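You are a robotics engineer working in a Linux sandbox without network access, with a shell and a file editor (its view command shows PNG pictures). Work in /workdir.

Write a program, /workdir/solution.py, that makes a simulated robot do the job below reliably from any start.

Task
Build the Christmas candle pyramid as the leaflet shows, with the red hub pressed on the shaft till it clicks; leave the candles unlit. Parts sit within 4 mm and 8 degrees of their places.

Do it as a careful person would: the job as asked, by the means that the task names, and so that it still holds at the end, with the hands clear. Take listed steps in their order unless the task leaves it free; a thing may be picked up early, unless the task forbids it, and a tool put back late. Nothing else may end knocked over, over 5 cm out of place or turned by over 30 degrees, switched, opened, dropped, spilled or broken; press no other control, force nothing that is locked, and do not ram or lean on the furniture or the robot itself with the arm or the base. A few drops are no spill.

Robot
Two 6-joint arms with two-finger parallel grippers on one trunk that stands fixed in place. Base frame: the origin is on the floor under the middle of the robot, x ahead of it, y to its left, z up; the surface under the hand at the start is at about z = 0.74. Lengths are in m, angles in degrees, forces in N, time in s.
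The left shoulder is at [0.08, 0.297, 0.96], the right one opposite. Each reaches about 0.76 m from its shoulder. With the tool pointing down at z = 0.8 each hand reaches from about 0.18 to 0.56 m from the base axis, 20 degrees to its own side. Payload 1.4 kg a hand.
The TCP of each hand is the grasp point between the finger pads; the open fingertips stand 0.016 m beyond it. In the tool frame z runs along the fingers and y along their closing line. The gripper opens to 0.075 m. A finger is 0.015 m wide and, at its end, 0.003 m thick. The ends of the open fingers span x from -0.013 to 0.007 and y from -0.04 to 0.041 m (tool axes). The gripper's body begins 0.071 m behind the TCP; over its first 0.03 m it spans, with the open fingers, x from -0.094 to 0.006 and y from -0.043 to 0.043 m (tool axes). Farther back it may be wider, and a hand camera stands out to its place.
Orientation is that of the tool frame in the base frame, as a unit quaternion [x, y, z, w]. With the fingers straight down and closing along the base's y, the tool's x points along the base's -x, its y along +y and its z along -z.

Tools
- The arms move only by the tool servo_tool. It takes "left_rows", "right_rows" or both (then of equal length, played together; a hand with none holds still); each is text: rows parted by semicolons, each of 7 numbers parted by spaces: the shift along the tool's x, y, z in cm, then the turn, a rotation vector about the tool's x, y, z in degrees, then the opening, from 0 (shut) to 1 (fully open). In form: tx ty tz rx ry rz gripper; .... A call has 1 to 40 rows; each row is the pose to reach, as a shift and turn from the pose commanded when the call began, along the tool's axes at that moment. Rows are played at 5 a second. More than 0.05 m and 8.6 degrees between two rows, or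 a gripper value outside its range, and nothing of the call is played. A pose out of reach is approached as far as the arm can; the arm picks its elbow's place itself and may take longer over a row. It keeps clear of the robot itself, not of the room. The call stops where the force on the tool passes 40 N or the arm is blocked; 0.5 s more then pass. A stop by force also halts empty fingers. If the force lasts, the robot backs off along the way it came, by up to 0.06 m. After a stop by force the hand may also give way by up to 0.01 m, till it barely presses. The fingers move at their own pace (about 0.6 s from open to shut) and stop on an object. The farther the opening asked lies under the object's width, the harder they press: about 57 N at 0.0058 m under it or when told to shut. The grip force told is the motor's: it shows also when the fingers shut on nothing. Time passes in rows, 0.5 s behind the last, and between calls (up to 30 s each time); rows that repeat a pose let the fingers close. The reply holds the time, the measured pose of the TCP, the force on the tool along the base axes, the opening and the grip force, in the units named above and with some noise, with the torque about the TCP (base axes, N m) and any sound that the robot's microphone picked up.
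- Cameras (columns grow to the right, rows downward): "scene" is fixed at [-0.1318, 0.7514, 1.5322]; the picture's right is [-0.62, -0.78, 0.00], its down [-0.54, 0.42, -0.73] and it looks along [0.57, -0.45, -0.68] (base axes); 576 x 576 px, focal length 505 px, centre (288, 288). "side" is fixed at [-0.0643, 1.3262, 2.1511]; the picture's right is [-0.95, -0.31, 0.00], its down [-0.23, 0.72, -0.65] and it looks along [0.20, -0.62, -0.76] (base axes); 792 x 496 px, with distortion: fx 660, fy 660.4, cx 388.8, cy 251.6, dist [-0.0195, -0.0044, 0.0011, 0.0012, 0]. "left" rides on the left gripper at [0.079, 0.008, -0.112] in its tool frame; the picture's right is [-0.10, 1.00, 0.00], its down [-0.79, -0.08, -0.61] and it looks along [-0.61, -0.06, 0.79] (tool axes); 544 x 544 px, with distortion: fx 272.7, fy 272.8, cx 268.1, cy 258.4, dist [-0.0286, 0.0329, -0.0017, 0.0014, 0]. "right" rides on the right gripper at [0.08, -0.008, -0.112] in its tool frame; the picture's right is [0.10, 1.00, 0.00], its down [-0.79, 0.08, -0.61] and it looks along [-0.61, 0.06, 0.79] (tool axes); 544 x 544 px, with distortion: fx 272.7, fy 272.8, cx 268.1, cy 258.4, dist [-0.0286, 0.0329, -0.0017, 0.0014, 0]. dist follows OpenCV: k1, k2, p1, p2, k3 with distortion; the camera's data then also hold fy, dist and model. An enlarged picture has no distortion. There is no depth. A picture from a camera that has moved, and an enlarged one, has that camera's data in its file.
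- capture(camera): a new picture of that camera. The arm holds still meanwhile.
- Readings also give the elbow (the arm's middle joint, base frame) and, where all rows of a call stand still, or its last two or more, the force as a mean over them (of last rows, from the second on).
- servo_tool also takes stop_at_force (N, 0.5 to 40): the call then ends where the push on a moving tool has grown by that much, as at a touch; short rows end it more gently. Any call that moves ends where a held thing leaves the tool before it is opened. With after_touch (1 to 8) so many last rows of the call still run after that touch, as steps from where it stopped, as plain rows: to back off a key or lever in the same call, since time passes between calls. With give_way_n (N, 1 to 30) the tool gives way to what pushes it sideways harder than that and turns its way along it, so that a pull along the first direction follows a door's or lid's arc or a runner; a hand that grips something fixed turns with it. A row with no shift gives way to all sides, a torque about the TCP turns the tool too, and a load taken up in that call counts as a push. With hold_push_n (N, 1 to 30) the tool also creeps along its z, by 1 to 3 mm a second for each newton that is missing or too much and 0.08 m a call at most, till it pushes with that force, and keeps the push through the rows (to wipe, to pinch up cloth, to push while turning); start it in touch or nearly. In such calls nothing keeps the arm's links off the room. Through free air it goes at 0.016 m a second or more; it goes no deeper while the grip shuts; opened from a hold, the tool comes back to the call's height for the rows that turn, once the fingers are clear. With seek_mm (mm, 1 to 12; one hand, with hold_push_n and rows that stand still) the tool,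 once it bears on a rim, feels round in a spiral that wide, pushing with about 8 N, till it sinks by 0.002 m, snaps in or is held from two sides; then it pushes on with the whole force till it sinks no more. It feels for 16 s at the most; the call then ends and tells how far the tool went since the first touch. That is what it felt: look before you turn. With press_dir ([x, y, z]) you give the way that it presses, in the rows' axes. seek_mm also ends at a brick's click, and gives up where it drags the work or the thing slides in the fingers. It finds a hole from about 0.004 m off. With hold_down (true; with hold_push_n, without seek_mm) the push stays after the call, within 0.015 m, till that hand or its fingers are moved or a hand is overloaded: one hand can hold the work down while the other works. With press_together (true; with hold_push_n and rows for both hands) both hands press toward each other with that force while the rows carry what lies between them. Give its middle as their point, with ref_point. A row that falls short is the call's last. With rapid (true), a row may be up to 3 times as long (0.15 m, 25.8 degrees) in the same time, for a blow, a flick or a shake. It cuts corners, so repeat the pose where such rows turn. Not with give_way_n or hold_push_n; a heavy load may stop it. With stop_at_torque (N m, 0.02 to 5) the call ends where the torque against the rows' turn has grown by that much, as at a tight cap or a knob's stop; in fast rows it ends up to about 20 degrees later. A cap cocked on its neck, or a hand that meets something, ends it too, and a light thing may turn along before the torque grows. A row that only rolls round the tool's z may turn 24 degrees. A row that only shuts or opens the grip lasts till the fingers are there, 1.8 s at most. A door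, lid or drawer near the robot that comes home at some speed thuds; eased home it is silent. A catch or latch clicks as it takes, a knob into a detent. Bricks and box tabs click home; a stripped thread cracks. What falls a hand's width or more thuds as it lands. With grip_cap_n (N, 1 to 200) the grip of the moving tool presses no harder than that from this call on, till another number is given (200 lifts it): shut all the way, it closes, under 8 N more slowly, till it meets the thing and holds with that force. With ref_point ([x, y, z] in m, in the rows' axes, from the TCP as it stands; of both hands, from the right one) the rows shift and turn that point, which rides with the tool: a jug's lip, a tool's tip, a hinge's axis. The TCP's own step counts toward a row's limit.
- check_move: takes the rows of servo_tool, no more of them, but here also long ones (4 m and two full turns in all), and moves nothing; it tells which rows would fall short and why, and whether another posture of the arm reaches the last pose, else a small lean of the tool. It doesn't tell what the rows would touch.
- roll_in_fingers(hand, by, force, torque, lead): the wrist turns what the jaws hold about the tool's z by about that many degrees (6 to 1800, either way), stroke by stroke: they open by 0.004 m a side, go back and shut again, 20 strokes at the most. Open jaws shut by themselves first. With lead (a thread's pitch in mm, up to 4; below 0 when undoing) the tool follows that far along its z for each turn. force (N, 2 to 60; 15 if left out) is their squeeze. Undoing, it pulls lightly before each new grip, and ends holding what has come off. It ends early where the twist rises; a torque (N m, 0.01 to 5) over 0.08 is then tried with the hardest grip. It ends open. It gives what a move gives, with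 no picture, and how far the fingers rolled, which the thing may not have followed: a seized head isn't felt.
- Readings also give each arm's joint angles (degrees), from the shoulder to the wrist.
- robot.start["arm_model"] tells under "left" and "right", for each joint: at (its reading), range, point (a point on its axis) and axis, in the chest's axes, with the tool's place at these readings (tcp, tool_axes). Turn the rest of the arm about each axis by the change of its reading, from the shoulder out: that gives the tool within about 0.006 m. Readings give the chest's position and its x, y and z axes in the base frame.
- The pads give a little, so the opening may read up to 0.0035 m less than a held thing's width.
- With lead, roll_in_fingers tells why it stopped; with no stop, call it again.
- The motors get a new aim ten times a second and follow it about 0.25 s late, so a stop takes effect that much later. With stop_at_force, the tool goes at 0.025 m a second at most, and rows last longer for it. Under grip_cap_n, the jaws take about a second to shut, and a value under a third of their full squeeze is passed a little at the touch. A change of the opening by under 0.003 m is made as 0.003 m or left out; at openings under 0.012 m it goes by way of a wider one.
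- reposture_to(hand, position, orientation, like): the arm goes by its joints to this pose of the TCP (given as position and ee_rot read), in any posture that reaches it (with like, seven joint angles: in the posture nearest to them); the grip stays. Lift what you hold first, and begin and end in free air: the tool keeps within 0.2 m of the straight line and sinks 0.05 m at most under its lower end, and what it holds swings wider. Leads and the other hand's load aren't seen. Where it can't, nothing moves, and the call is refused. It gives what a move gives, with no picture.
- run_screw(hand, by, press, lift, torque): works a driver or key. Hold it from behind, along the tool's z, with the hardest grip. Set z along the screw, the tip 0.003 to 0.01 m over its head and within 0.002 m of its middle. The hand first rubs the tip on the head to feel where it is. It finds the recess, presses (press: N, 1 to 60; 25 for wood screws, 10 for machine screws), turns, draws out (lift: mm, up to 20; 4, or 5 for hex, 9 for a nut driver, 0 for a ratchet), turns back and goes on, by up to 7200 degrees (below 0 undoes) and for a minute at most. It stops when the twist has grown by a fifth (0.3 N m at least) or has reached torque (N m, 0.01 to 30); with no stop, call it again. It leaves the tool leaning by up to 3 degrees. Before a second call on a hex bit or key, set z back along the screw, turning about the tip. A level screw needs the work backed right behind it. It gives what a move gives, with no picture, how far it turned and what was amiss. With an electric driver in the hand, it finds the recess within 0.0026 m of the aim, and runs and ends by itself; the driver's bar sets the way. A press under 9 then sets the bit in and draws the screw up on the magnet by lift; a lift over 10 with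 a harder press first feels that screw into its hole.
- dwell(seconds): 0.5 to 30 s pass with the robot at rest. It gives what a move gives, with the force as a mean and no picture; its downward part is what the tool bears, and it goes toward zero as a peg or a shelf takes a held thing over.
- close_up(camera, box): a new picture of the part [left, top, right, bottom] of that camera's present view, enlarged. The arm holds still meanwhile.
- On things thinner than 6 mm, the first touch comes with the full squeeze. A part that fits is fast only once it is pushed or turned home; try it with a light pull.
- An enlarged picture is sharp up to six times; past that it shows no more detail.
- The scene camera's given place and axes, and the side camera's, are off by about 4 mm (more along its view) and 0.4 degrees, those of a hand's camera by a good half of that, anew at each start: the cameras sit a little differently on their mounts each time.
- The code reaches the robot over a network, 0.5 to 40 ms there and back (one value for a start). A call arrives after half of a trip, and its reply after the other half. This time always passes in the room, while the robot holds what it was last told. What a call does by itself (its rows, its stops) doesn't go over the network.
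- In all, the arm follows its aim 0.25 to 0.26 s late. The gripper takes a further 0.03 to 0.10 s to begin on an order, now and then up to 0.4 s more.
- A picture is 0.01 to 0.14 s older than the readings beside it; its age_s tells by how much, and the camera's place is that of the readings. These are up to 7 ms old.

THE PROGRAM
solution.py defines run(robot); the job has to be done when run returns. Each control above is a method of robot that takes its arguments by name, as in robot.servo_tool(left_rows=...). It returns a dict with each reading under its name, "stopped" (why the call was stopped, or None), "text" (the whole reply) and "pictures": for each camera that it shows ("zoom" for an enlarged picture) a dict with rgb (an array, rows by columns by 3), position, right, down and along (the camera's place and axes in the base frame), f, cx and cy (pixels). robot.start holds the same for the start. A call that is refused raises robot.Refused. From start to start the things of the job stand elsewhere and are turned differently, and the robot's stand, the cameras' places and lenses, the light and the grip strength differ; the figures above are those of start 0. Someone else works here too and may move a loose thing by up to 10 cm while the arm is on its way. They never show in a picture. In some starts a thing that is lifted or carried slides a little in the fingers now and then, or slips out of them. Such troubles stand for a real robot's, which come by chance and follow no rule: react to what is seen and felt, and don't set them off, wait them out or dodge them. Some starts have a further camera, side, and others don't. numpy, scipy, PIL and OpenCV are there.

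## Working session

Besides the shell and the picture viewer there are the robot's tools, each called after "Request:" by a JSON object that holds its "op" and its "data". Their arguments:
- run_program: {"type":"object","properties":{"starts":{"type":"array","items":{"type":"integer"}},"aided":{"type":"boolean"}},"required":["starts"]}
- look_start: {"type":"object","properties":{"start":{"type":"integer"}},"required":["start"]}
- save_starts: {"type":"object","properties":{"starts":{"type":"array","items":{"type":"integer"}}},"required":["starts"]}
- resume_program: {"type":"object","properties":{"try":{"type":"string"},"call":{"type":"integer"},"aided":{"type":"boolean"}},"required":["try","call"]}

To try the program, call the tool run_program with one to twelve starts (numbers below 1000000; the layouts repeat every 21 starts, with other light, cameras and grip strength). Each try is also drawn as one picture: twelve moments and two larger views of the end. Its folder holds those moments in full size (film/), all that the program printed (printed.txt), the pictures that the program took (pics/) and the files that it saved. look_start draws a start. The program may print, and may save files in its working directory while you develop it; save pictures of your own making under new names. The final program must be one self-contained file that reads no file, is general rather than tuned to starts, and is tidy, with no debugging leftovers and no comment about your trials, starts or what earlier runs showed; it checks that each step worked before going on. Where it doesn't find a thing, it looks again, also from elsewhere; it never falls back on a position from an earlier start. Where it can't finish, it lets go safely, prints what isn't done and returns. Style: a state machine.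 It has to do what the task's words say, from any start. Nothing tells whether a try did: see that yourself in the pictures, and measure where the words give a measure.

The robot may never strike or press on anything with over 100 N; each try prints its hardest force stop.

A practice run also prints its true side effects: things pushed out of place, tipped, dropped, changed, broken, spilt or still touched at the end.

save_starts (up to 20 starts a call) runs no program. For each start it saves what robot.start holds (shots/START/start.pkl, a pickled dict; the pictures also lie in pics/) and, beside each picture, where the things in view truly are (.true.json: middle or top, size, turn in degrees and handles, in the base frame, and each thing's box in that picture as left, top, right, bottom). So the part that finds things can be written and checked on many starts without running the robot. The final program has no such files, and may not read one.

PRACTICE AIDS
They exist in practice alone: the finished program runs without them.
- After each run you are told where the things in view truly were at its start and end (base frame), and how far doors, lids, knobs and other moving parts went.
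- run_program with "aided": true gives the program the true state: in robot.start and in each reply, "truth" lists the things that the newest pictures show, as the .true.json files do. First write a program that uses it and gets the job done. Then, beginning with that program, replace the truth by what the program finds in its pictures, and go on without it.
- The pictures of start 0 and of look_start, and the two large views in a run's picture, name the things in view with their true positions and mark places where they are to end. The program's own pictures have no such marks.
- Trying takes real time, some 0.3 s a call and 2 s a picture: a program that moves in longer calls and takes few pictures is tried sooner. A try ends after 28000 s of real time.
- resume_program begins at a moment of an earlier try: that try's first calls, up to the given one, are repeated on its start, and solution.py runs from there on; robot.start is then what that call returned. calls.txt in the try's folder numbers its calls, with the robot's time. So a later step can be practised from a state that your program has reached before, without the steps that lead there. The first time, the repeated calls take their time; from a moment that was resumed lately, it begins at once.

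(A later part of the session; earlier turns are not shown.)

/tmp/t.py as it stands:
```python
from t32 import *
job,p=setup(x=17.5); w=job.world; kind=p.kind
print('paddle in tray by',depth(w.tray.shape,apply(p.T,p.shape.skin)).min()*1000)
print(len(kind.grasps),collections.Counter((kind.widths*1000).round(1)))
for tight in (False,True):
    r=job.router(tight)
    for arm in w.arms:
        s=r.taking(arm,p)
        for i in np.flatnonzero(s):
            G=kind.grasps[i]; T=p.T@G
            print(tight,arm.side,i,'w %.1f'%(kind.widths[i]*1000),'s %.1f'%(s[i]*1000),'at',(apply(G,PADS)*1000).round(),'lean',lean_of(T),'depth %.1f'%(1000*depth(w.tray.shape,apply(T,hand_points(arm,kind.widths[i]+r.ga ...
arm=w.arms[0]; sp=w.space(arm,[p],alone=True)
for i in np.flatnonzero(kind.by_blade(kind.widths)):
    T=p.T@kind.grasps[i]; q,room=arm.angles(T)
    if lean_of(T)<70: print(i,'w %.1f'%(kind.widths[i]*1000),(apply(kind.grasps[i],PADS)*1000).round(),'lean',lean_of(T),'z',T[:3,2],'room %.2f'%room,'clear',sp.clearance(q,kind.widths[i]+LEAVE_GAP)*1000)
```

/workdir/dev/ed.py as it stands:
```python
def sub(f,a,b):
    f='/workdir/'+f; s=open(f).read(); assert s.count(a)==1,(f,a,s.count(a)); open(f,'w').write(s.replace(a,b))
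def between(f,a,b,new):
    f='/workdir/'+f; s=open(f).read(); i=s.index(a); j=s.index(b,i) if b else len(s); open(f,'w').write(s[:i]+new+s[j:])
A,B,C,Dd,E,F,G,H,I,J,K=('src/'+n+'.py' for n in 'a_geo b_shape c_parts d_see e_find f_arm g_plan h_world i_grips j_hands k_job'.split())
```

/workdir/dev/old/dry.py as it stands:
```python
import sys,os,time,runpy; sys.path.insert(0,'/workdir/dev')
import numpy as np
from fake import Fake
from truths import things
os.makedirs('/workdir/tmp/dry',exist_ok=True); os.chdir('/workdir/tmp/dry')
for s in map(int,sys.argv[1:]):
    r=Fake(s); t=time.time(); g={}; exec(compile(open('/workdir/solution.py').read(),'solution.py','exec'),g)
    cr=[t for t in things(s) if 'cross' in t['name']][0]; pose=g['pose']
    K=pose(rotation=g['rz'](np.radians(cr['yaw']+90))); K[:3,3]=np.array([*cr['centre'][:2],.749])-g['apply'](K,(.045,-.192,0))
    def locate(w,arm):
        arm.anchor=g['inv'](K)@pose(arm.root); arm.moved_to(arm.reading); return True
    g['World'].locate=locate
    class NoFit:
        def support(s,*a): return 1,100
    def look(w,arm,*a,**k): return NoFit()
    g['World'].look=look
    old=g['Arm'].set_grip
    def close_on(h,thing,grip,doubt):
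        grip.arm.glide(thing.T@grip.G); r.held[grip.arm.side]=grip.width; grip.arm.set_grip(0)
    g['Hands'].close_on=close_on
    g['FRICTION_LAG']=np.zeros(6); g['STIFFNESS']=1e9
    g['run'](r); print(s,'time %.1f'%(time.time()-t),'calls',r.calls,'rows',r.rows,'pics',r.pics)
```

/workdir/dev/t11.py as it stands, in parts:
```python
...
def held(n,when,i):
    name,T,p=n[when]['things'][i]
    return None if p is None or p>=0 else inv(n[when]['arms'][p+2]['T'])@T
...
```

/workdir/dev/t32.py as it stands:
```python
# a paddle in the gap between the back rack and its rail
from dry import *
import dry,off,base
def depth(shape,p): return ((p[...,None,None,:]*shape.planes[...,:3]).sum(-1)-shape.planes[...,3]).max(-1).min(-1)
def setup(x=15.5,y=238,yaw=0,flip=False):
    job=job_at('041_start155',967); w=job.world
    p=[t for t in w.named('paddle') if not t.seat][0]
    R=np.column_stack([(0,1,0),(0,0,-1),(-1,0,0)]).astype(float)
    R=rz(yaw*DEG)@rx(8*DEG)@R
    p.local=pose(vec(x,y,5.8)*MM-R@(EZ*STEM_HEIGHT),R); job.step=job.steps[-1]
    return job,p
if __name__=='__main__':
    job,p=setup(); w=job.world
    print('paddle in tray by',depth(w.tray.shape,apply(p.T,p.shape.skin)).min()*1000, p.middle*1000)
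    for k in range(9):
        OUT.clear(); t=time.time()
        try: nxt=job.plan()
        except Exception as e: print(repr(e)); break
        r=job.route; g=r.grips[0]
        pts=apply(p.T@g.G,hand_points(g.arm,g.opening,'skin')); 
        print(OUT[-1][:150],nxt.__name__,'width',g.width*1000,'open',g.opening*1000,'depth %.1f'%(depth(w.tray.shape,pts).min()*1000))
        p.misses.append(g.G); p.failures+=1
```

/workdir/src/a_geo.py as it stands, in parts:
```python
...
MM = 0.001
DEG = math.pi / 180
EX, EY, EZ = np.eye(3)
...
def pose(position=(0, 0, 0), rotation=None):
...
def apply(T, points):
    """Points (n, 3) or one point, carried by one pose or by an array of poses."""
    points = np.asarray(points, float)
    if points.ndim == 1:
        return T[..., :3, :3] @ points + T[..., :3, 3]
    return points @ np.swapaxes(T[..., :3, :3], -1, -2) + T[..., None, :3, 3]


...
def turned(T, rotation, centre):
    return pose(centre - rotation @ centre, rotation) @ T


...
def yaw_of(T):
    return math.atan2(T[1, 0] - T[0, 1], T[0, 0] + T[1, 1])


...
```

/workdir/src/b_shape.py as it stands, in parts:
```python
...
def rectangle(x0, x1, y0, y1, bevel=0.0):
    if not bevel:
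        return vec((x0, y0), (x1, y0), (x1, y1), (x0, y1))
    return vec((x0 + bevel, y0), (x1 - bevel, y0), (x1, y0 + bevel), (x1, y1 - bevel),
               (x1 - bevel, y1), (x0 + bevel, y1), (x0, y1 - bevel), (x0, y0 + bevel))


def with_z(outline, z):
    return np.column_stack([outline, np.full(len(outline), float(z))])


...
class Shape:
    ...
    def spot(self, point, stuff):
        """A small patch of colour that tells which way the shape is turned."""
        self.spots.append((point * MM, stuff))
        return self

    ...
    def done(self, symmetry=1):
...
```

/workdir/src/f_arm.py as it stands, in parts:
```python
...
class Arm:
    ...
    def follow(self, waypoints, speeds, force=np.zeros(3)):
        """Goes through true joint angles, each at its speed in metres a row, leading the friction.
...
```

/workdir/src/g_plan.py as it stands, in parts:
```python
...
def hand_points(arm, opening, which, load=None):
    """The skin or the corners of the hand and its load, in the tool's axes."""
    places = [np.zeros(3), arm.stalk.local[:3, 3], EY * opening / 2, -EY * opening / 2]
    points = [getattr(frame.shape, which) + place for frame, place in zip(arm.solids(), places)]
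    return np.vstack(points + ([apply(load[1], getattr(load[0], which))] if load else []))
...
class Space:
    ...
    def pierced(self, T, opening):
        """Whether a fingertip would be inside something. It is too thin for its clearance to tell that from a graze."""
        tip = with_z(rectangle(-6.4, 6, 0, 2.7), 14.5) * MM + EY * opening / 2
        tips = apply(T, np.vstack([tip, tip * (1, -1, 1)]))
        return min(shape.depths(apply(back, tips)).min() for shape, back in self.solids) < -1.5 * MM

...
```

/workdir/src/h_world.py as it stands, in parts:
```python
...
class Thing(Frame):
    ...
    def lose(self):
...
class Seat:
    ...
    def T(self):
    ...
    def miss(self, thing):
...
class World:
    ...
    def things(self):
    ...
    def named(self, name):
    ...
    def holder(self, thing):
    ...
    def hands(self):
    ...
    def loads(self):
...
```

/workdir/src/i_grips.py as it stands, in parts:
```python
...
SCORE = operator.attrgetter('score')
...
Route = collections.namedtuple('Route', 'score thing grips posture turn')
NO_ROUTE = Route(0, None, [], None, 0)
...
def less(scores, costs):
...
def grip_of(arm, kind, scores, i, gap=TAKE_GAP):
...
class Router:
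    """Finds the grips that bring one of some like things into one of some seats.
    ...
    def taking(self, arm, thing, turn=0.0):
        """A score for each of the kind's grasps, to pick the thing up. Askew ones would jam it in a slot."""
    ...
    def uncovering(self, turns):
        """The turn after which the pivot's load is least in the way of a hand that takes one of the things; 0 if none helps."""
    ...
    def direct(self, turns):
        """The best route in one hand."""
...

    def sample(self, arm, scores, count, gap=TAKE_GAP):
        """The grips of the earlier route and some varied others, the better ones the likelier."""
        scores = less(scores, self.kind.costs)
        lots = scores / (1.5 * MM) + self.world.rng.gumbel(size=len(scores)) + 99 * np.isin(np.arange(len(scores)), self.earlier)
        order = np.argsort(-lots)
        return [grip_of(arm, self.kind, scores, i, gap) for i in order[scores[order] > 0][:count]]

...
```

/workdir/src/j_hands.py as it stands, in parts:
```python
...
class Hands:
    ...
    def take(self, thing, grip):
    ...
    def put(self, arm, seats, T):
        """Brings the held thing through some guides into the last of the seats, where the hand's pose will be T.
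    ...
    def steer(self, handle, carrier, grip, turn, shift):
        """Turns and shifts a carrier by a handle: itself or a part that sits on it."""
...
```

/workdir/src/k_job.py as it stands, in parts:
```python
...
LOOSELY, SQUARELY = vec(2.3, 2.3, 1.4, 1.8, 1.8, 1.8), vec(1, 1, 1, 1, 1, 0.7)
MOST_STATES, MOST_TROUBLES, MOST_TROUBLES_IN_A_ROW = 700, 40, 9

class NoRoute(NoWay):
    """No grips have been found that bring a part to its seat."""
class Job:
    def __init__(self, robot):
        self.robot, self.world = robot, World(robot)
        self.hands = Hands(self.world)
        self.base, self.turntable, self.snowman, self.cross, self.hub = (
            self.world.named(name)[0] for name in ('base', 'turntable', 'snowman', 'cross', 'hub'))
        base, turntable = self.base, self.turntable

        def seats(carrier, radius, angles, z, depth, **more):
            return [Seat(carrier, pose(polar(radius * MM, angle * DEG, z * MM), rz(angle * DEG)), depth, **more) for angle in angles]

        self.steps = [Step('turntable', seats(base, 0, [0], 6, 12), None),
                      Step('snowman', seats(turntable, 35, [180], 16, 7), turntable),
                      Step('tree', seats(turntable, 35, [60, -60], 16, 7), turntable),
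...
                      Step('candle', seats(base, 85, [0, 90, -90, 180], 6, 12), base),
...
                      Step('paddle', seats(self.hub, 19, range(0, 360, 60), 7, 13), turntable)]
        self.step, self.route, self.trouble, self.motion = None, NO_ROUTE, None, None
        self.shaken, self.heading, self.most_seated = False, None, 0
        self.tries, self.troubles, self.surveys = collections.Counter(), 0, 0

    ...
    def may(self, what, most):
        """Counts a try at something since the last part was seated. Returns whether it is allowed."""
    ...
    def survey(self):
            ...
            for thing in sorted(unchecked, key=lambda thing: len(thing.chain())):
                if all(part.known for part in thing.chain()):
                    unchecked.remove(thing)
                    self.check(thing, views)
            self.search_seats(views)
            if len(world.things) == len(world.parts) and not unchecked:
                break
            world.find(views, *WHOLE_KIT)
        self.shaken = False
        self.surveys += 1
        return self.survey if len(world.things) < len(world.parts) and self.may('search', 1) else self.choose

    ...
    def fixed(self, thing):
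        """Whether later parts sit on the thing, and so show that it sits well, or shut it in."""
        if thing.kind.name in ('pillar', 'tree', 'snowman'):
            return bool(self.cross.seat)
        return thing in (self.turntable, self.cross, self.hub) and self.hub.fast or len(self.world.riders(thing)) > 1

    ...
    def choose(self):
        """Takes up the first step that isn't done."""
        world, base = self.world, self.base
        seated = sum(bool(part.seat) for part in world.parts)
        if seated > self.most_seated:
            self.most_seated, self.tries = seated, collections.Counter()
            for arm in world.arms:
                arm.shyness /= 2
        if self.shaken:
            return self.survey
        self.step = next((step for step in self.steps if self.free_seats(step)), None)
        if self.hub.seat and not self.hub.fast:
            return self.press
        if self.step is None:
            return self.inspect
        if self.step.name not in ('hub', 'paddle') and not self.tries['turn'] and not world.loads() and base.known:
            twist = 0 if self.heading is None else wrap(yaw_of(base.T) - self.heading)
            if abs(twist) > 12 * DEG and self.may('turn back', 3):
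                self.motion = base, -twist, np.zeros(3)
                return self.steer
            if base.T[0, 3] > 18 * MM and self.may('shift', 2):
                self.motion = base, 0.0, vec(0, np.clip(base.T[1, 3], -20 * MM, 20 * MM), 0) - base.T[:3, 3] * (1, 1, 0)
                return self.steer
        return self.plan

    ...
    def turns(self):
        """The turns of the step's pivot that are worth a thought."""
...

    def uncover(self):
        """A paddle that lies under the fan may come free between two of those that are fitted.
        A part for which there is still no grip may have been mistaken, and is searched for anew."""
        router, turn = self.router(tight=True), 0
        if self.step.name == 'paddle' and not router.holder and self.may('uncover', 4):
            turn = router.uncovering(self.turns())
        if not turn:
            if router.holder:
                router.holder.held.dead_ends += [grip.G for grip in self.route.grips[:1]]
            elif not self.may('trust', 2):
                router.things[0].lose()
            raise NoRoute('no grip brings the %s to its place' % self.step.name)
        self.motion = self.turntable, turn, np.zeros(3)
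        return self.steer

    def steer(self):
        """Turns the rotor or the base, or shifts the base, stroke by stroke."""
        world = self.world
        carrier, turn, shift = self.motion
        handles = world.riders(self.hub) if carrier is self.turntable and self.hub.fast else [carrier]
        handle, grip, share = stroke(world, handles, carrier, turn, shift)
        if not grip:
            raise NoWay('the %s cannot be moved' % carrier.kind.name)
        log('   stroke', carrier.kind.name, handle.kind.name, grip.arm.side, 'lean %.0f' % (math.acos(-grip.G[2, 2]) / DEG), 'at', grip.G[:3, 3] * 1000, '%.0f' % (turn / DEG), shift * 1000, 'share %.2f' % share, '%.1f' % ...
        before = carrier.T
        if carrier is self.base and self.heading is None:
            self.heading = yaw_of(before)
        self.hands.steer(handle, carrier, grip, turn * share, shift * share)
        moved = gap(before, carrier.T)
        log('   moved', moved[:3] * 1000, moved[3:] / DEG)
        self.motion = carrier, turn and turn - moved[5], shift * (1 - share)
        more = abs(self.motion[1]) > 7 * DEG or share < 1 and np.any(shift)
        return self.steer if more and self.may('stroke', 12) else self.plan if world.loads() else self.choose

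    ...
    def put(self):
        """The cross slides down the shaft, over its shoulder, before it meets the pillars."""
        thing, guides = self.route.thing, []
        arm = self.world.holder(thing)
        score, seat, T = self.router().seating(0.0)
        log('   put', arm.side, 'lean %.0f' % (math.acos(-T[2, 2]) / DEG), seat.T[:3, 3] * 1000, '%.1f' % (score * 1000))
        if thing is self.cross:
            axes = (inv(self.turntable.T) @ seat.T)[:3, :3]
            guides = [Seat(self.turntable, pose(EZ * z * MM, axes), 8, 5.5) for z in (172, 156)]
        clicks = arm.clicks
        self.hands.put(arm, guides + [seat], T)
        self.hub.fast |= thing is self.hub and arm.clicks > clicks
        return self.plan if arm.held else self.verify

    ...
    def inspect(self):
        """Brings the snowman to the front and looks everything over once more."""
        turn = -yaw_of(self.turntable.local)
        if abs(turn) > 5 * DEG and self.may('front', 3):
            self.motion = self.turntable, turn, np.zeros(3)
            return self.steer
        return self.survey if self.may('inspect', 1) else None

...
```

```bash
cd /workdir/dev; export OMP_NUM_THREADS=1 OPENBLAS_NUM_THREADS=1; cat > /tmp/e.py <<'E'
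from ed import *
sub(A,"    return pose(centre - rotation @ centre, rotation) @ T","    return pose(centre, rotation) @ pose(-centre) @ T")
sub(I,'''    def sample(self, arm, scores''','''    def any_grip(self):
        """The best way to pick one of the things up, whatever may follow."""
        best = NO_ROUTE
        for arm, thing in itertools.product(self.world.arms, self.things):
            scores = less(self.taking(arm, thing), self.kind.costs / 2)
            best = max(best, Route(scores.max(), thing, [grip_of(arm, self.kind, scores, scores.argmax(), self.gap)], None, 0), key=SCORE)
        return best

    def sample(self, arm, scores''')
sub(K,"        self.shaken, self.heading, self.most_seated = False, None, 0\n","        self.shaken, self.checked, self.heading, self.most_seated = False, False, None, 0\n")
sub(K,"        self.shaken = False\n        self.surveys += 1","        self.shaken, self.checked = False, True\n        self.surveys += 1")
sub(K,'''        """Takes up the first step that isn't done."""''','''        """Takes up the first step that isn't done. Putting a part in may jolt the others,
        so all are checked before the cross or the hub shuts them in."""''')
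sub(K,'''        if self.step is None:
            return self.inspect
''','''        if self.step is None:
            return self.inspect
        if self.step.name in ('cross', 'hub') and not self.checked and not world.loads():
            return self.survey
        if self.step.name in UNDER_THE_CROSS and self.cross.known and self.cross.T[2, 3] > 100 * MM and not self.hub.seat:
            return self.take_off
''')
sub(K,'''MOST_STATES, MOST''','''UNDER_THE_CROSS = 'snowman', 'tree', 'pillar'
MOST_STATES, MOST''')
sub(K,"        if thing.kind.name in ('pillar', 'tree', 'snowman'):\n            return bool(self.cross.seat)","        if thing.kind.name in UNDER_THE_CROSS:\n            return bool(self.hub.seat)")
between(K,"    def uncover(self):","    def steer(self):",'''    def uncover(self):
        """A paddle that lies under the fan may come free between two of those that are fitted. Any part may do better
        from another spot. One for which there is no grip at all may have been mistaken, and is searched for anew."""
        router = self.router(tight=True)
        if router.holder:
            router.holder.held.dead_ends += [grip.G for grip in self.route.grips[:1]]
        else:
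            turn = self.step.name == 'paddle' and self.may('uncover', 4) and router.uncovering(self.turns())
            if turn:
                self.motion = self.turntable, turn, np.zeros(3)
                return self.steer
            route = router.any_grip()
            if route.score and self.may('set aside', 3):
                self.route = route
                return self.set_aside
            if not self.may('trust', 2):
                router.things[0].lose()
        raise NoRoute('no grip brings the %s to its place' % self.step.name)

    def take_off(self):
        """The cross has to come off again if something under it is amiss."""
        seats = next(step.seats for step in self.steps if step.name == 'cross')
        if all(part.known for part in self.world.named(self.step.name)):
            self.route = Router(self.world, [self.cross], seats, self.base, NO_ROUTE).direct([0.0])
            if self.route.score and self.may('take off', 2):
                return self.set_aside
        return self.plan

    def set_aside(self):
        self.take()
        return self.lay_down

''')
sub(K,"        clicks = arm.clicks\n        self.hands.put(","        clicks, self.checked = arm.clicks, False\n        self.hands.put(")
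sub(K,'''        """Brings the snowman to the front and looks everything over once more."""
        turn = -yaw_of(self.turntable.local)
        if abs(turn) > 5 * DEG''','''        """Brings the snowman to the front, allowing for its own turn, and looks everything over once more."""
        turn = np.clip(self.snowman.seat.miss(self.snowman)[5] / 2, -2.5 * DEG, 2.5 * DEG) - yaw_of(self.turntable.local)
        if abs(turn) > 4 * DEG''')
E
PYTHONPATH=$PYTHONPATH:/workdir/dev python3 /tmp/e.py; sed -n 60,87p ../src/a_geo.py; sed -i 's/job,p=setup(); w/job,p=setup(x=17.5); w/' t32.py; python3 t32.py
```

```text
def rx(angle):
    return rot_about(0, angle)


def ry(angle):
    return rot_about(1, angle)


def rz(angle):
    return rot_about(2, angle)


def pose(position=(0, 0, 0), rotation=None):
    position = np.asarray(position, float)
    rotation = np.eye(3) if rotation is None else rotation
    out = np.zeros(np.broadcast_shapes(position.shape[:-1], rotation.shape[:-2]) + (4, 4))
    out[..., :3, :3] = rotation
    out[..., :3, 3] = position
    out[..., 3, 3] = 1
    return out


def inv(T):
    back = np.swapaxes(T[..., :3, :3], -1, -2)
    return pose(-(back @ T[..., :3, 3:])[..., 0], back)


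paddle in tray by -1.3313707292684547 [ 20.69 290.3   13.06]
   route paddle 0.6 [('left', 76, array([36., -1., 19.])), ('right', 90, array([ 3.,  0., 14.])), ('left', 30, array([36.,  0., 19.]))] turn 0 5.7s take width 12.5 open 21.5 depth -7.8
   route paddle 0.1 [('left', 75, array([36., -1., 19.])), ('right', 111, array([ 95., -13.,  11.])), ('left', 30, array([36.,  0., 19.]))] turn 0 5.7 take width 12.5 open 21.5 depth -8.3
   route paddle 0.1 [('left', 74, array([ 94., -15.,  12.])), ('right', 60, array([22.,  0., 25.]))] turn 0 7.2s take width 2.5 open 23.5 depth 3.6
   route paddle 0.1 [('left', 75, array([ 95., -15.,  12.])), ('right', 60, array([22.,  0., 25.]))] turn 0 8.9s take width 2.5 open 23.5 depth 2.9
   route paddle 0.0 [('left', 76, array([36., -1., 19.])), ('right', 120, array([ 1.,  0., 20.])), ('left', 45, array([33.,  0., 25.]))] turn 0 5.5s take width 12.5 open 21.5 depth -7.8
   route paddle 0.0 [('left', 75, array([36., -1., 19.])), ('right', 118, array([104.,  -0.,  20.])), ('left', 30, array([32.,  0., 25.]))] turn 0 5.5 take width 12.5 open 21.5 depth -8.3
   route paddle 0.0 [('left', 76, array([36., -1., 19.])), ('right', 120, array([ 1.,  0., 20.])), ('left', 30, array([32.,  0., 25.]))] turn 0 5.8s take width 12.5 open 21.5 depth -7.8
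   route paddle 0.0 [('left', 75, array([36., -1., 19.])), ('right', 111, array([ 95., -13.,  11.])), ('left', 30, array([32.,  0., 25.]))] turn 0 6.1 take width 12.5 open 21.5 depth -8.3
   route paddle 0.0 [('left', 76, array([36., -1., 19.])), ('right', 135, array([ 1.,  0., 18.])), ('left', 30, array([32.,  0., 25.]))] turn 0 6.0s take width 12.5 open 21.5 depth -7.8
```

```bash
cd /workdir/dev; export OMP_NUM_THREADS=1 OPENBLAS_NUM_THREADS=1; cat > /tmp/e.py <<'E'
from ed import *
sub(G,'''        tip = with_z(rectangle(-6.4, 6, 0, 2.7), 14.5) * MM + EY * opening / 2
        tips = apply(T, np.vstack([tip, tip * (1, -1, 1)]))
''','''        skin = hand_points(self.arm, opening, 'skin')
        tips = apply(T, skin[skin[:, 2] > 0])
''')
E
PYTHONPATH=$PYTHONPATH:/workdir/dev python3 /tmp/e.py; python3 t32.py;  PYTHONPATH=$PYTHONPATH:/workdir/dev python3 /tmp/t.py | grep -v room
```

```text
paddle in tray by -1.3313707292684547 [ 20.69 290.3   13.06]
   route paddle 0.1 [('left', 74, array([ 94., -15.,  12.])), ('right', 60, array([22.,  0., 25.]))] turn 0 7.4s take width 2.5 open 23.5 depth 3.6
   route paddle 0.1 [('left', 75, array([ 95., -15.,  12.])), ('right', 60, array([22.,  0., 25.]))] turn 0 6.2s take width 2.5 open 23.5 depth 2.9
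   route paddle 0.0 [('left', 75, array([ 94., -15.,  12.])), ('right', 60, array([22.,  0., 25.]))] turn 0 8.8s take width 2.5 open 23.5 depth 2.8
   route paddle 0.0 [('left', 75, array([ 93., -15.,  12.])), ('right', 60, array([22.,  0., 25.]))] turn 0 8.0s take width 2.5 open 23.5 depth 2.5
   route paddle 0.0 [('left', 75, array([ 94., -15.,  12.])), ('right', 60, array([22.,  0., 25.]))] turn 0 7.0s take width 2.5 open 23.5 depth 3.2
   route paddle 0.0 [('left', 77, array([ 96., -14.,  12.])), ('right', 45, array([33.,  0., 25.]))] turn 30 5.9s steer width 2.5 open 23.5 depth 3.4
   route paddle 0.0 [('left', 75, array([ 94., -15.,  12.])), ('right', 60, array([35.,  0., 25.]))] turn 0 7.8s take width 2.5 open 23.5 depth 2.8
   route paddle 0.0 [('left', 75, array([ 93., -15.,  12.])), ('right', 60, array([35.,  0., 25.]))] turn 0 7.0s take width 2.5 open 23.5 depth 2.5
   route paddle 0.0 [('left', 75, array([ 94., -15.,  12.])), ('right', 60, array([35.,  0., 25.]))] turn 0 7.4s take width 2.5 open 23.5 depth 3.2
paddle in tray by -1.3313707292684547
1677 Counter({np.float64(12.5): 855, np.float64(10.3): 411, np.float64(2.5): 264, np.float64(43.4): 147})
True left 1663 w 2.5 s 7.0 at [ 96. -14.  12.] lean 26.0 depth 6.9
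True left 1664 w 2.5 s 7.3 at [ 95. -15.  12.] lean 17.0 depth 7.4
True left 1665 w 2.5 s 7.3 at [ 94. -15.  12.] lean 17.0 depth 7.0
True left 1666 w 2.5 s 7.2 at [ 94. -15.  12.] lean 17.0 depth 6.7
True left 1667 w 2.5 s 7.3 at [ 94. -15.  12.] lean 17.0 depth 7.5
True left 1668 w 2.5 s 6.9 at [ 94. -15.  12.] lean 21.0 depth 6.1
True left 1669 w 2.5 s 7.1 at [ 93. -15.  12.] lean 21.0 depth 7.2
True left 1670 w 2.5 s 6.6 at [ 94. -15.  12.] lean 25.0 depth 5.4
True left 1671 w 2.5 s 6.7 at [ 93. -15.  12.] lean 25.0 depth 6.7
True left 1672 w 2.5 s 6.2 at [ 93. -15.  12.] lean 30.0 depth 6.8
```

```bash
cd /workdir; ls; wc -l src/*; cat dev/all.sh; cat dev/dry.py; diff -r dev/old/r047 src | head -500
```

```text
__pycache__
dev
pics
runs
shots
solution.py
src
start0
tmp
   178 src/a_geo.py
   221 src/b_shape.py
   119 src/c_parts.py
   318 src/d_see.py
   281 src/e_find.py
   267 src/f_arm.py
   163 src/g_plan.py
   433 src/h_world.py
   303 src/i_grips.py
   415 src/j_hands.py
   368 src/k_job.py
  3066 total
#!/bin/bash
cd /workdir/dev; export OMP_NUM_THREADS=1 OPENBLAS_NUM_THREADS=1
(python3 dry.py ${A:-0 2 4 6 8 10 12 14 16 18 20} > ../tmp/o1 2>&1 & python3 dry.py ${B:-1 3 5 7 9 11 13 15 17 19} > ../tmp/o2 2>&1; wait); sort -n ../tmp/o1 ../tmp/o2 | cut -c1-190
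# dry run: the logic on a kinematic stand-in with perfect sight, from the survey checkpoints
from off import *
import off,sys,traceback
def surveyed(k):
    return [os.path.basename(os.path.dirname(p)) for p in sorted(glob.glob(f'/workdir/runs/02[067]_start{k}/ck0043.pkl'))][-1]
OUT=[]
def _log(*a): OUT.append(' '.join(map(str,a)))
import base as _b
_b.log=off.log=_log
class F:
    views=[]
def sight(self,eyes,things,*a,**k):
    eyes[0].robot.pics+=len(eyes)+1
    return F
Hands.sight=sight; Hands.face=Hands.try_swings=lambda *a:None
def study(self,thing):
    if not thing.facing[0]: self.world.go_to_see(thing,-thing.T[:3,0]-.5*EZ); thing.facing[0]=1
Hands.study=study
_press=Hands.press
def press(self,thing,grip): _press(self,thing,grip); grip.arm.clicks+=1
Hands.press=press
Job.survey=lambda self:None
_co=Hands.close_on
def close_on(self,thing,grip):
    grip.arm.robot.held[grip.arm.side]=grip.width; return _co(self,thing,grip)
Hands.close_on=close_on
def insert(self,eyes,seat,*a):
    arm=eyes[0]; thing=arm.held
    arm.glide(shifted(seat.goal(thing),EZ*(seat.depth+5*MM))@inv(thing.local),.01); arm.glide(seat.goal(thing)@inv(thing.local),.01); thing.local=inv(arm.hand.T)@seat.goal(thing)
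    arm.robot.calls+=6; arm.robot.pics+=15; return eyes
Hands.insert=insert
FRICTION_LAG[:]=0
_way=Space.way
def way(self,a,b,*k):
    t=time.time(); r=_way(self,a,b,*k); t=time.time()-t
    if r is not None:
        q=np.vstack([np.linspace(u,v,25) for u,v in zip([a,*r],r)]); c=self.clearance(q,*k)
        if t>1.5 or len(r)>4 or c.min()<min(c[0],c[-1],.008)-.002: _log('      way %.1fs n=%d min %.1f ends %.1f %.1f'%(t,len(r),c.min()*1e3,c[0]*1e3,c[-1]*1e3))
    else: _log('      no way %.1fs'%t,self.clearance([a,b],*k)*1000)
    return r
Space.way=way
def dry(k,stop=None):
    job=job_at(surveyed(k),43); OUT.clear(); t=time.time(); state=job.choose; n=0
    for a in job.world.arms: a.state[STRAY]=0; a.state[DRIFT]=0
    job.snowman.facing[:]=0; job.hub.local=pose(job.hub.middle*(1,1,0),rz(yaw_of(job.hub.T)))
    try:
        while state and n<400:
            n+=1; OUT.append('== '+state.__name__)
            state=state()
            if job.step and job.step.name==stop: break
    except Exception as e:
        OUT.append('!! '+repr(e)+' '+' < '.join(f.name for f in traceback.extract_tb(e.__traceback__)[::-1]))
        if not isinstance(e,Blocked): traceback.print_exc()
    c=collections.Counter(OUT); r=job.robot
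    open(f'/workdir/tmp/dry{k}.txt','w').write('\n'.join(l for l in OUT if not l.startswith(('==','   grasp','   width','   final','   steered','   push','      hover','   lifted')))+'\n')
    pickle.dump(checkpoint(job),open(f'/workdir/tmp/dry{k}.pkl','wb'))
    print(k,'kit %.0f %.0f'%tuple(inv(job.world.arms[0].stand)[:2,3]*1000),'seated',sum(p.seat is not None for p in job.world.parts),'over',c['== hand_over'],'steer',c['== steer'],'calls',r.calls,'pics',r.pics,'%.0fs'%(time.time()-t),job.step and job.step.name,OUT[-1] if OUT[-1][0]=='!' else '',flush=True)
    return job
def at_end(k):
    job=job_at(surveyed(k),43); restore(job,pickle.load(open(f'/workdir/tmp/dry{k}.pkl','rb')))
    r=job.robot
    for a in job.world.arms:
        r.T[a.side]=a.command; r.r[a.side+'_position']=list(a.command[:3,3]); r.r[a.side+'_ee_rot']=list(Rotation.from_matrix(a.command[:3,:3]).as_quat()); r.r[a.side+'_gripper_width']=a.width; r.held[a.side]=a.width
    job.step=next((step for step in job.steps if job.free_seats(step)),None)
    return job
def lean_of(G): return np.round(np.arccos(np.clip(-G[...,2,2],-1,1))/DEG)
if __name__=='__main__':
    for k in sys.argv[1:]: dry(int(k))
diff -r dev/old/r047/a_geo.py src/a_geo.py
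101c101
<     return pose(centre - rotation @ centre, rotation) @ T
---
>     return pose(centre, rotation) @ pose(-centre) @ T
diff -r dev/old/r047/b_shape.py src/b_shape.py
200a201,204
>     def depths(self, points):
>         """How far a few points lie outside each of the cells."""
>         return (np.einsum('cfd,...d->...cf', self.planes[..., :3], points) - self.planes[..., 3]).max(-1)
> 
diff -r dev/old/r047/c_parts.py src/c_parts.py
8c8
< STEM_HEIGHT, ARM_HEIGHT = 18.3 * MM, 4.5 * MM
---
> STEM_HEIGHT, ARM_HEIGHT, PITCH = 18.3 * MM, 4.5 * MM, 30.5 * DEG
95c95
<     s.prism(np.vstack([half * (1, -1), half[::-1]]), -1, 1, PINE, pose((0, 0, 18.3), rx(30.5 * DEG)), sharp=False)
---
>     s.prism(np.vstack([half * (1, -1), half[::-1]]), -1, 1, PINE, pose((0, 0, 18.3), rx(PITCH)), sharp=False)
diff -r dev/old/r047/e_find.py src/e_find.py
171c171
<     depth = (np.einsum('cfd,pd->pcf', shape.planes[..., :3], points) - shape.planes[..., 3]).max(2)
---
>     depth = shape.depths(points)
diff -r dev/old/r047/g_plan.py src/g_plan.py
70a71
>         self.solids = [(solid.shape, inv(solid.T)) for solid in solids]
101a103,108
> 
>     def pierced(self, T, opening):
>         """Whether a fingertip would be inside something. It is too thin for its clearance to tell that from a graze."""
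>         skin = hand_points(self.arm, opening, 'skin')
>         tips = apply(T, skin[skin[:, 2] > 0])
>         return min(shape.depths(apply(back, tips)).min() for shape, back in self.solids) < -1.5 * MM
diff -r dev/old/r047/h_world.py src/h_world.py
26c26,27
<     the TCP, a turn of the closing line about x, and how much less it is liked than the best. In mm and degrees."""
---
>     the TCP, a turn of the closing line about x, how much less it is liked than the best, and how much more room
>     than its width it needs till the pads have turned it square to them. In mm and degrees."""
44,46c45,48
<         """What becomes of grasps once the pads have turned a paddle's stem square to them."""
<         askew = wrap(np.arctan2(G[..., 2, 1], G[..., 1, 1]), math.pi / 2) * (self.shape.flat & ~self.by_blade(width))
<         return turned(G, rx(-askew), EZ * STEM_HEIGHT)
---
>         """What becomes of grasps once the pads have turned a paddle's stem, or its blade, square to them."""
>         roll, thin = np.arctan2(G[..., 2, 1], G[..., 1, 1]), np.less(width, THIN)
>         askew = wrap(roll, math.pi / 2) * ~self.by_blade(width) + wrap(roll - PITCH - math.pi / 2, math.pi) * thin
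>         return turned(G, rx(-askew * self.shape.flat), np.where(thin[..., None], apply(G, PADS), EZ * STEM_HEIGHT))
51c53
<         for (spot, width, depth, roll, cost), tilt in itertools.product(self.holds, TILTS):
---
>         for (spot, width, depth, roll, cost, more), tilt in itertools.product(self.holds, TILTS):
56c58
<                 if min(hand_distance(arm, points, (width + extra) * MM).min() for extra in (4, 12)) > 0.5 * MM:
---
>                 if min(hand_distance(arm, points, (width + more + extra) * MM).min() for extra in (4, 12)) > 0.5 * MM:
58,59c60,62
<                     grasps.append((G, np.full(len(G), width * MM), np.full(len(G), (cost + glare) * MM)))
<         self.grasps, self.widths, self.costs = (np.concatenate(column) for column in zip(*grasps))
---
>                     grasps.append((G, width, width + more, cost + glare))
>         self.grasps = np.concatenate([G for G, *_ in grasps])
>         self.widths, self.spans, self.costs = np.vstack([np.tile(sizes, (len(G), 1)) for G, *sizes in grasps]).T * MM
68c71
<         yield G, np.full(4, 8 * MM), np.full(4, (abs(lean - 26) / 12 + tilt ** 2 / 60 + 3 * (lean < 2 * tilt)) * MM)
---
>         yield G, 8, 8, abs(lean - 26) / 12 + tilt ** 2 / 60 + 3 * (lean < 2 * tilt)
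76c79
<         yield G.reshape(-1, 4, 4), np.full(36, 21.4 * MM), np.full(36, 4 * MM)
---
>         yield G.reshape(-1, 4, 4), 21.4, 21.4, 4
81c84
<         return [((0, 0, z), width, depth, 0, cost) for z, width, depth, cost in holds]
---
>         return [((0, 0, z), width, depth, 0, cost, 0) for z, width, depth, cost in holds]
83c86
<     stem = [((x, 0, STEM_HEIGHT / MM), 10.3 + 2.2 * abs(askew), depth, roll + 15 * askew, cost + 1.5 * abs(askew))
---
>     stem = [((x, 0, STEM_HEIGHT / MM), 10.3 + 2.2 * abs(askew), depth, roll + 15 * askew, cost + 1.5 * abs(askew), 0)
86,87c89,91
<     edges = [((97, 0, STEM_HEIGHT / MM), 43.4, 11, 30.5 + askew, 6 + abs(askew) / 10) for askew in (0, 10, -10)]
<     faces = [(rx(30.5 * DEG) @ (94, y, 0) + EZ * STEM_HEIGHT / MM, 2.5, 7, 120.5, 5) for y in (14, -14)]
---
>     edges = [((97, 0, STEM_HEIGHT / MM), 43.4, 11, PITCH / DEG + askew, 6 + abs(askew) / 10, 0) for askew in (0, 10, -10)]
>     faces = [(rx(PITCH) @ (94, y, 0) + EZ * STEM_HEIGHT / MM, 2.5, 7 + abs(askew), PITCH / DEG + 90 + 23 * askew, 5 + 2 * abs(askew), 6 * abs(askew))
>              for y in (14, -14) for askew in (0, 1, -1, 2, -2)]
131c135,136
<     how much of that it may be short when it is let go, and how far above the mouth its way down begins."""
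---
>     how much of that it may be short when it is let go, how far above the mouth its way down begins,
>     and how far it may be turned there."""
133,134c138,140
<     def __init__(self, carrier, local, depth, slack=1.5, rise=15):
<         self.carrier, self.local, self.depth, self.slack, self.rise = carrier, local, depth * MM, slack * MM, rise * MM
---
>     def __init__(self, carrier, local, depth, slack=1.5, rise=15, turn=6.5):
>         self.carrier, self.local, self.turn = carrier, local, turn * DEG
>         self.depth, self.slack, self.rise = depth * MM, slack * MM, rise * MM
155c161
<         return norm(miss[:2]) < 3 * MM and abs(miss[2]) < self.slack + 1.2 * MM and norm(miss[3:]) < 6.5 * DEG
---
>         return norm(miss[:2]) < 3 * MM and abs(miss[2]) < self.slack + 1.2 * MM and norm(miss[3:]) < self.turn
diff -r dev/old/r047/i_grips.py src/i_grips.py
35a36,37
>     for i in np.flatnonzero((clear > least) & (clear < MM)):
>         clear[i] = least if space.pierced(T[i], openings[i]) else clear[i]
56c58
<     return Grip(arm, kind.grasps[i], kind.widths[i], kind.widths[i] + gap, scores[i], i)
---
>     return Grip(arm, kind.grasps[i], kind.widths[i], kind.spans[i] + gap, scores[i], i)
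128c130
<         scores = rate(space, thing.T @ kind.grasps, kind.widths + self.gap, 25 * MM, least=self.least)
---
>         scores = rate(space, thing.T @ kind.grasps, kind.spans + self.gap, 25 * MM, least=self.least)
185a188,195
>     def any_grip(self):
>         """The best way to pick one of the things up, whatever may follow."""
>         best = NO_ROUTE
>         for arm, thing in itertools.product(self.world.arms, self.things):
>             scores = less(self.taking(arm, thing), self.kind.costs / 2)
>             best = max(best, Route(scores.max(), thing, [grip_of(arm, self.kind, scores, scores.argmax(), self.gap)], None, 0), key=SCORE)
>         return best
> 
205c215
<             middles = [grip for fit, count in ((kind.square, 150), (kind.by_blade(kind.widths), 40 * self.tight))
---
>             middles = [grip for fit, count in ((kind.square, 150), (kind.by_blade(kind.widths) & (kind.spans == kind.widths), 40 * self.tight))
diff -r dev/old/r047/j_hands.py src/j_hands.py
299c299,300
<         """Brings the held thing through some guides into the last of the seats, where the hand's pose will be T."""
---
>         """Brings the held thing through some guides into the last of the seats, where the hand's pose will be T.
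>         It is set straight before it is let go, as a cocked peg would spring."""
307a309,310
>         if norm(seat.miss(thing)[3:5]) > 2.5 * DEG:
>             arm.creep([seat.goal(thing) @ inv(thing.local)])
diff -r dev/old/r047/k_job.py src/k_job.py
8a9
> UNDER_THE_CROSS = 'snowman', 'tree', 'pillar'
24,25c25,26
<         def seats(carrier, radius, angles, z, *sizes):
<             return [Seat(carrier, pose(polar(radius * MM, angle * DEG, z * MM), rz(angle * DEG)), *sizes) for angle in angles]
---
>         def seats(carrier, radius, angles, z, depth, **more):
>             return [Seat(carrier, pose(polar(radius * MM, angle * DEG, z * MM), rz(angle * DEG)), depth, **more) for angle in angles]
30,31c31,32
<                       Step('pillar', seats(base, 73.5, [45, -45, 135, -135], 8, 10), None),
<                       Step('cross', seats(base, 0, [0], 133, 12, 2, 56), None),
---
>                       Step('pillar', seats(base, 73.5, [45, -45, 135, -135], 8, 10, turn=2.5), None),
>                       Step('cross', seats(base, 0, [0], 133, 12, slack=2, rise=56), None),
33c34
<                       Step('hub', seats(turntable, 0, [30], 165, 15, 6), turntable),
---
>                       Step('hub', seats(turntable, 0, [30], 165, 15, slack=6), turntable),
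36c37
<         self.shaken, self.heading, self.most_seated = False, None, 0
---
>         self.shaken, self.checked, self.heading, self.most_seated = False, False, None, 0
94c95
<         self.shaken = False
---
>         self.shaken, self.checked = False, True
119,120c120,121
<         if thing.kind.name in ('pillar', 'tree', 'snowman'):
<             return bool(self.cross.seat)
---
>         if thing.kind.name in UNDER_THE_CROSS:
>             return bool(self.hub.seat)
145c146,147
<         """Takes up the first step that isn't done."""
---
>         """Takes up the first step that isn't done. Putting a part in may jolt the others,
>         so all are checked before the cross or the hub shuts them in."""
158a161,164
>         if self.step.name in ('cross', 'hub') and not self.checked and not world.loads():
>             return self.survey
>         if self.step.name in UNDER_THE_CROSS and self.cross.known and self.cross.T[2, 3] > 100 * MM and not self.hub.seat:
>             return self.take_off
211,219c217,231
<         """A paddle that lies under the fan may come free between two of those that are fitted.
<         A part for which there is still no grip may have been mistaken, and is searched for anew."""
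<         router, turn = self.router(tight=True), 0
<         if self.step.name == 'paddle' and not router.holder and self.may('uncover', 4):
<             turn = router.uncovering(self.turns())
<         if not turn:
<             if router.holder:
<                 router.holder.held.dead_ends += [grip.G for grip in self.route.grips[:1]]
<             elif not self.may('trust', 2):
---
>         """A paddle that lies under the fan may come free between two of those that are fitted. Any part may do better
>         from another spot. One for which there is no grip at all may have been mistaken, and is searched for anew."""
>         router = self.router(tight=True)
>         if router.holder:
>             router.holder.held.dead_ends += [grip.G for grip in self.route.grips[:1]]
>         else:
>             turn = self.step.name == 'paddle' and self.may('uncover', 4) and router.uncovering(self.turns())
>             if turn:
>                 self.motion = self.turntable, turn, np.zeros(3)
>                 return self.steer
>             route = router.any_grip()
>             if route.score and self.may('set aside', 3):
>                 self.route = route
>                 return self.set_aside
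>             if not self.may('trust', 2):
221,223c233,246
<             raise NoRoute('no grip brings the %s to its place' % self.step.name)
<         self.motion = self.turntable, turn, np.zeros(3)
<         return self.steer
---
>         raise NoRoute('no grip brings the %s to its place' % self.step.name)
> 
>     def take_off(self):
>         """The cross has to come off again if something under it is amiss."""
>         seats = next(step.seats for step in self.steps if step.name == 'cross')
>         if all(part.known for part in self.world.named(self.step.name)):
>             self.route = Router(self.world, [self.cross], seats, self.base, NO_ROUTE).direct([0.0])
>             if self.route.score and self.may('take off', 2):
>                 return self.set_aside
>         return self.plan
> 
>     def set_aside(self):
>         self.take()
>         return self.lay_down
268c291
<         clicks = arm.clicks
---
>         clicks, self.checked = arm.clicks, False
299,301c322,324
<         """Brings the snowman to the front and looks everything over once more."""
<         turn = -yaw_of(self.turntable.local)
<         if abs(turn) > 5 * DEG and self.may('front', 3):
---
>         """Brings the snowman to the front, allowing for its own turn, and looks everything over once more."""
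>         turn = np.clip(self.snowman.seat.miss(self.snowman)[5] / 2, -2.5 * DEG, 2.5 * DEG) - yaw_of(self.turntable.local)
>         if abs(turn) > 4 * DEG and self.may('front', 3):
```

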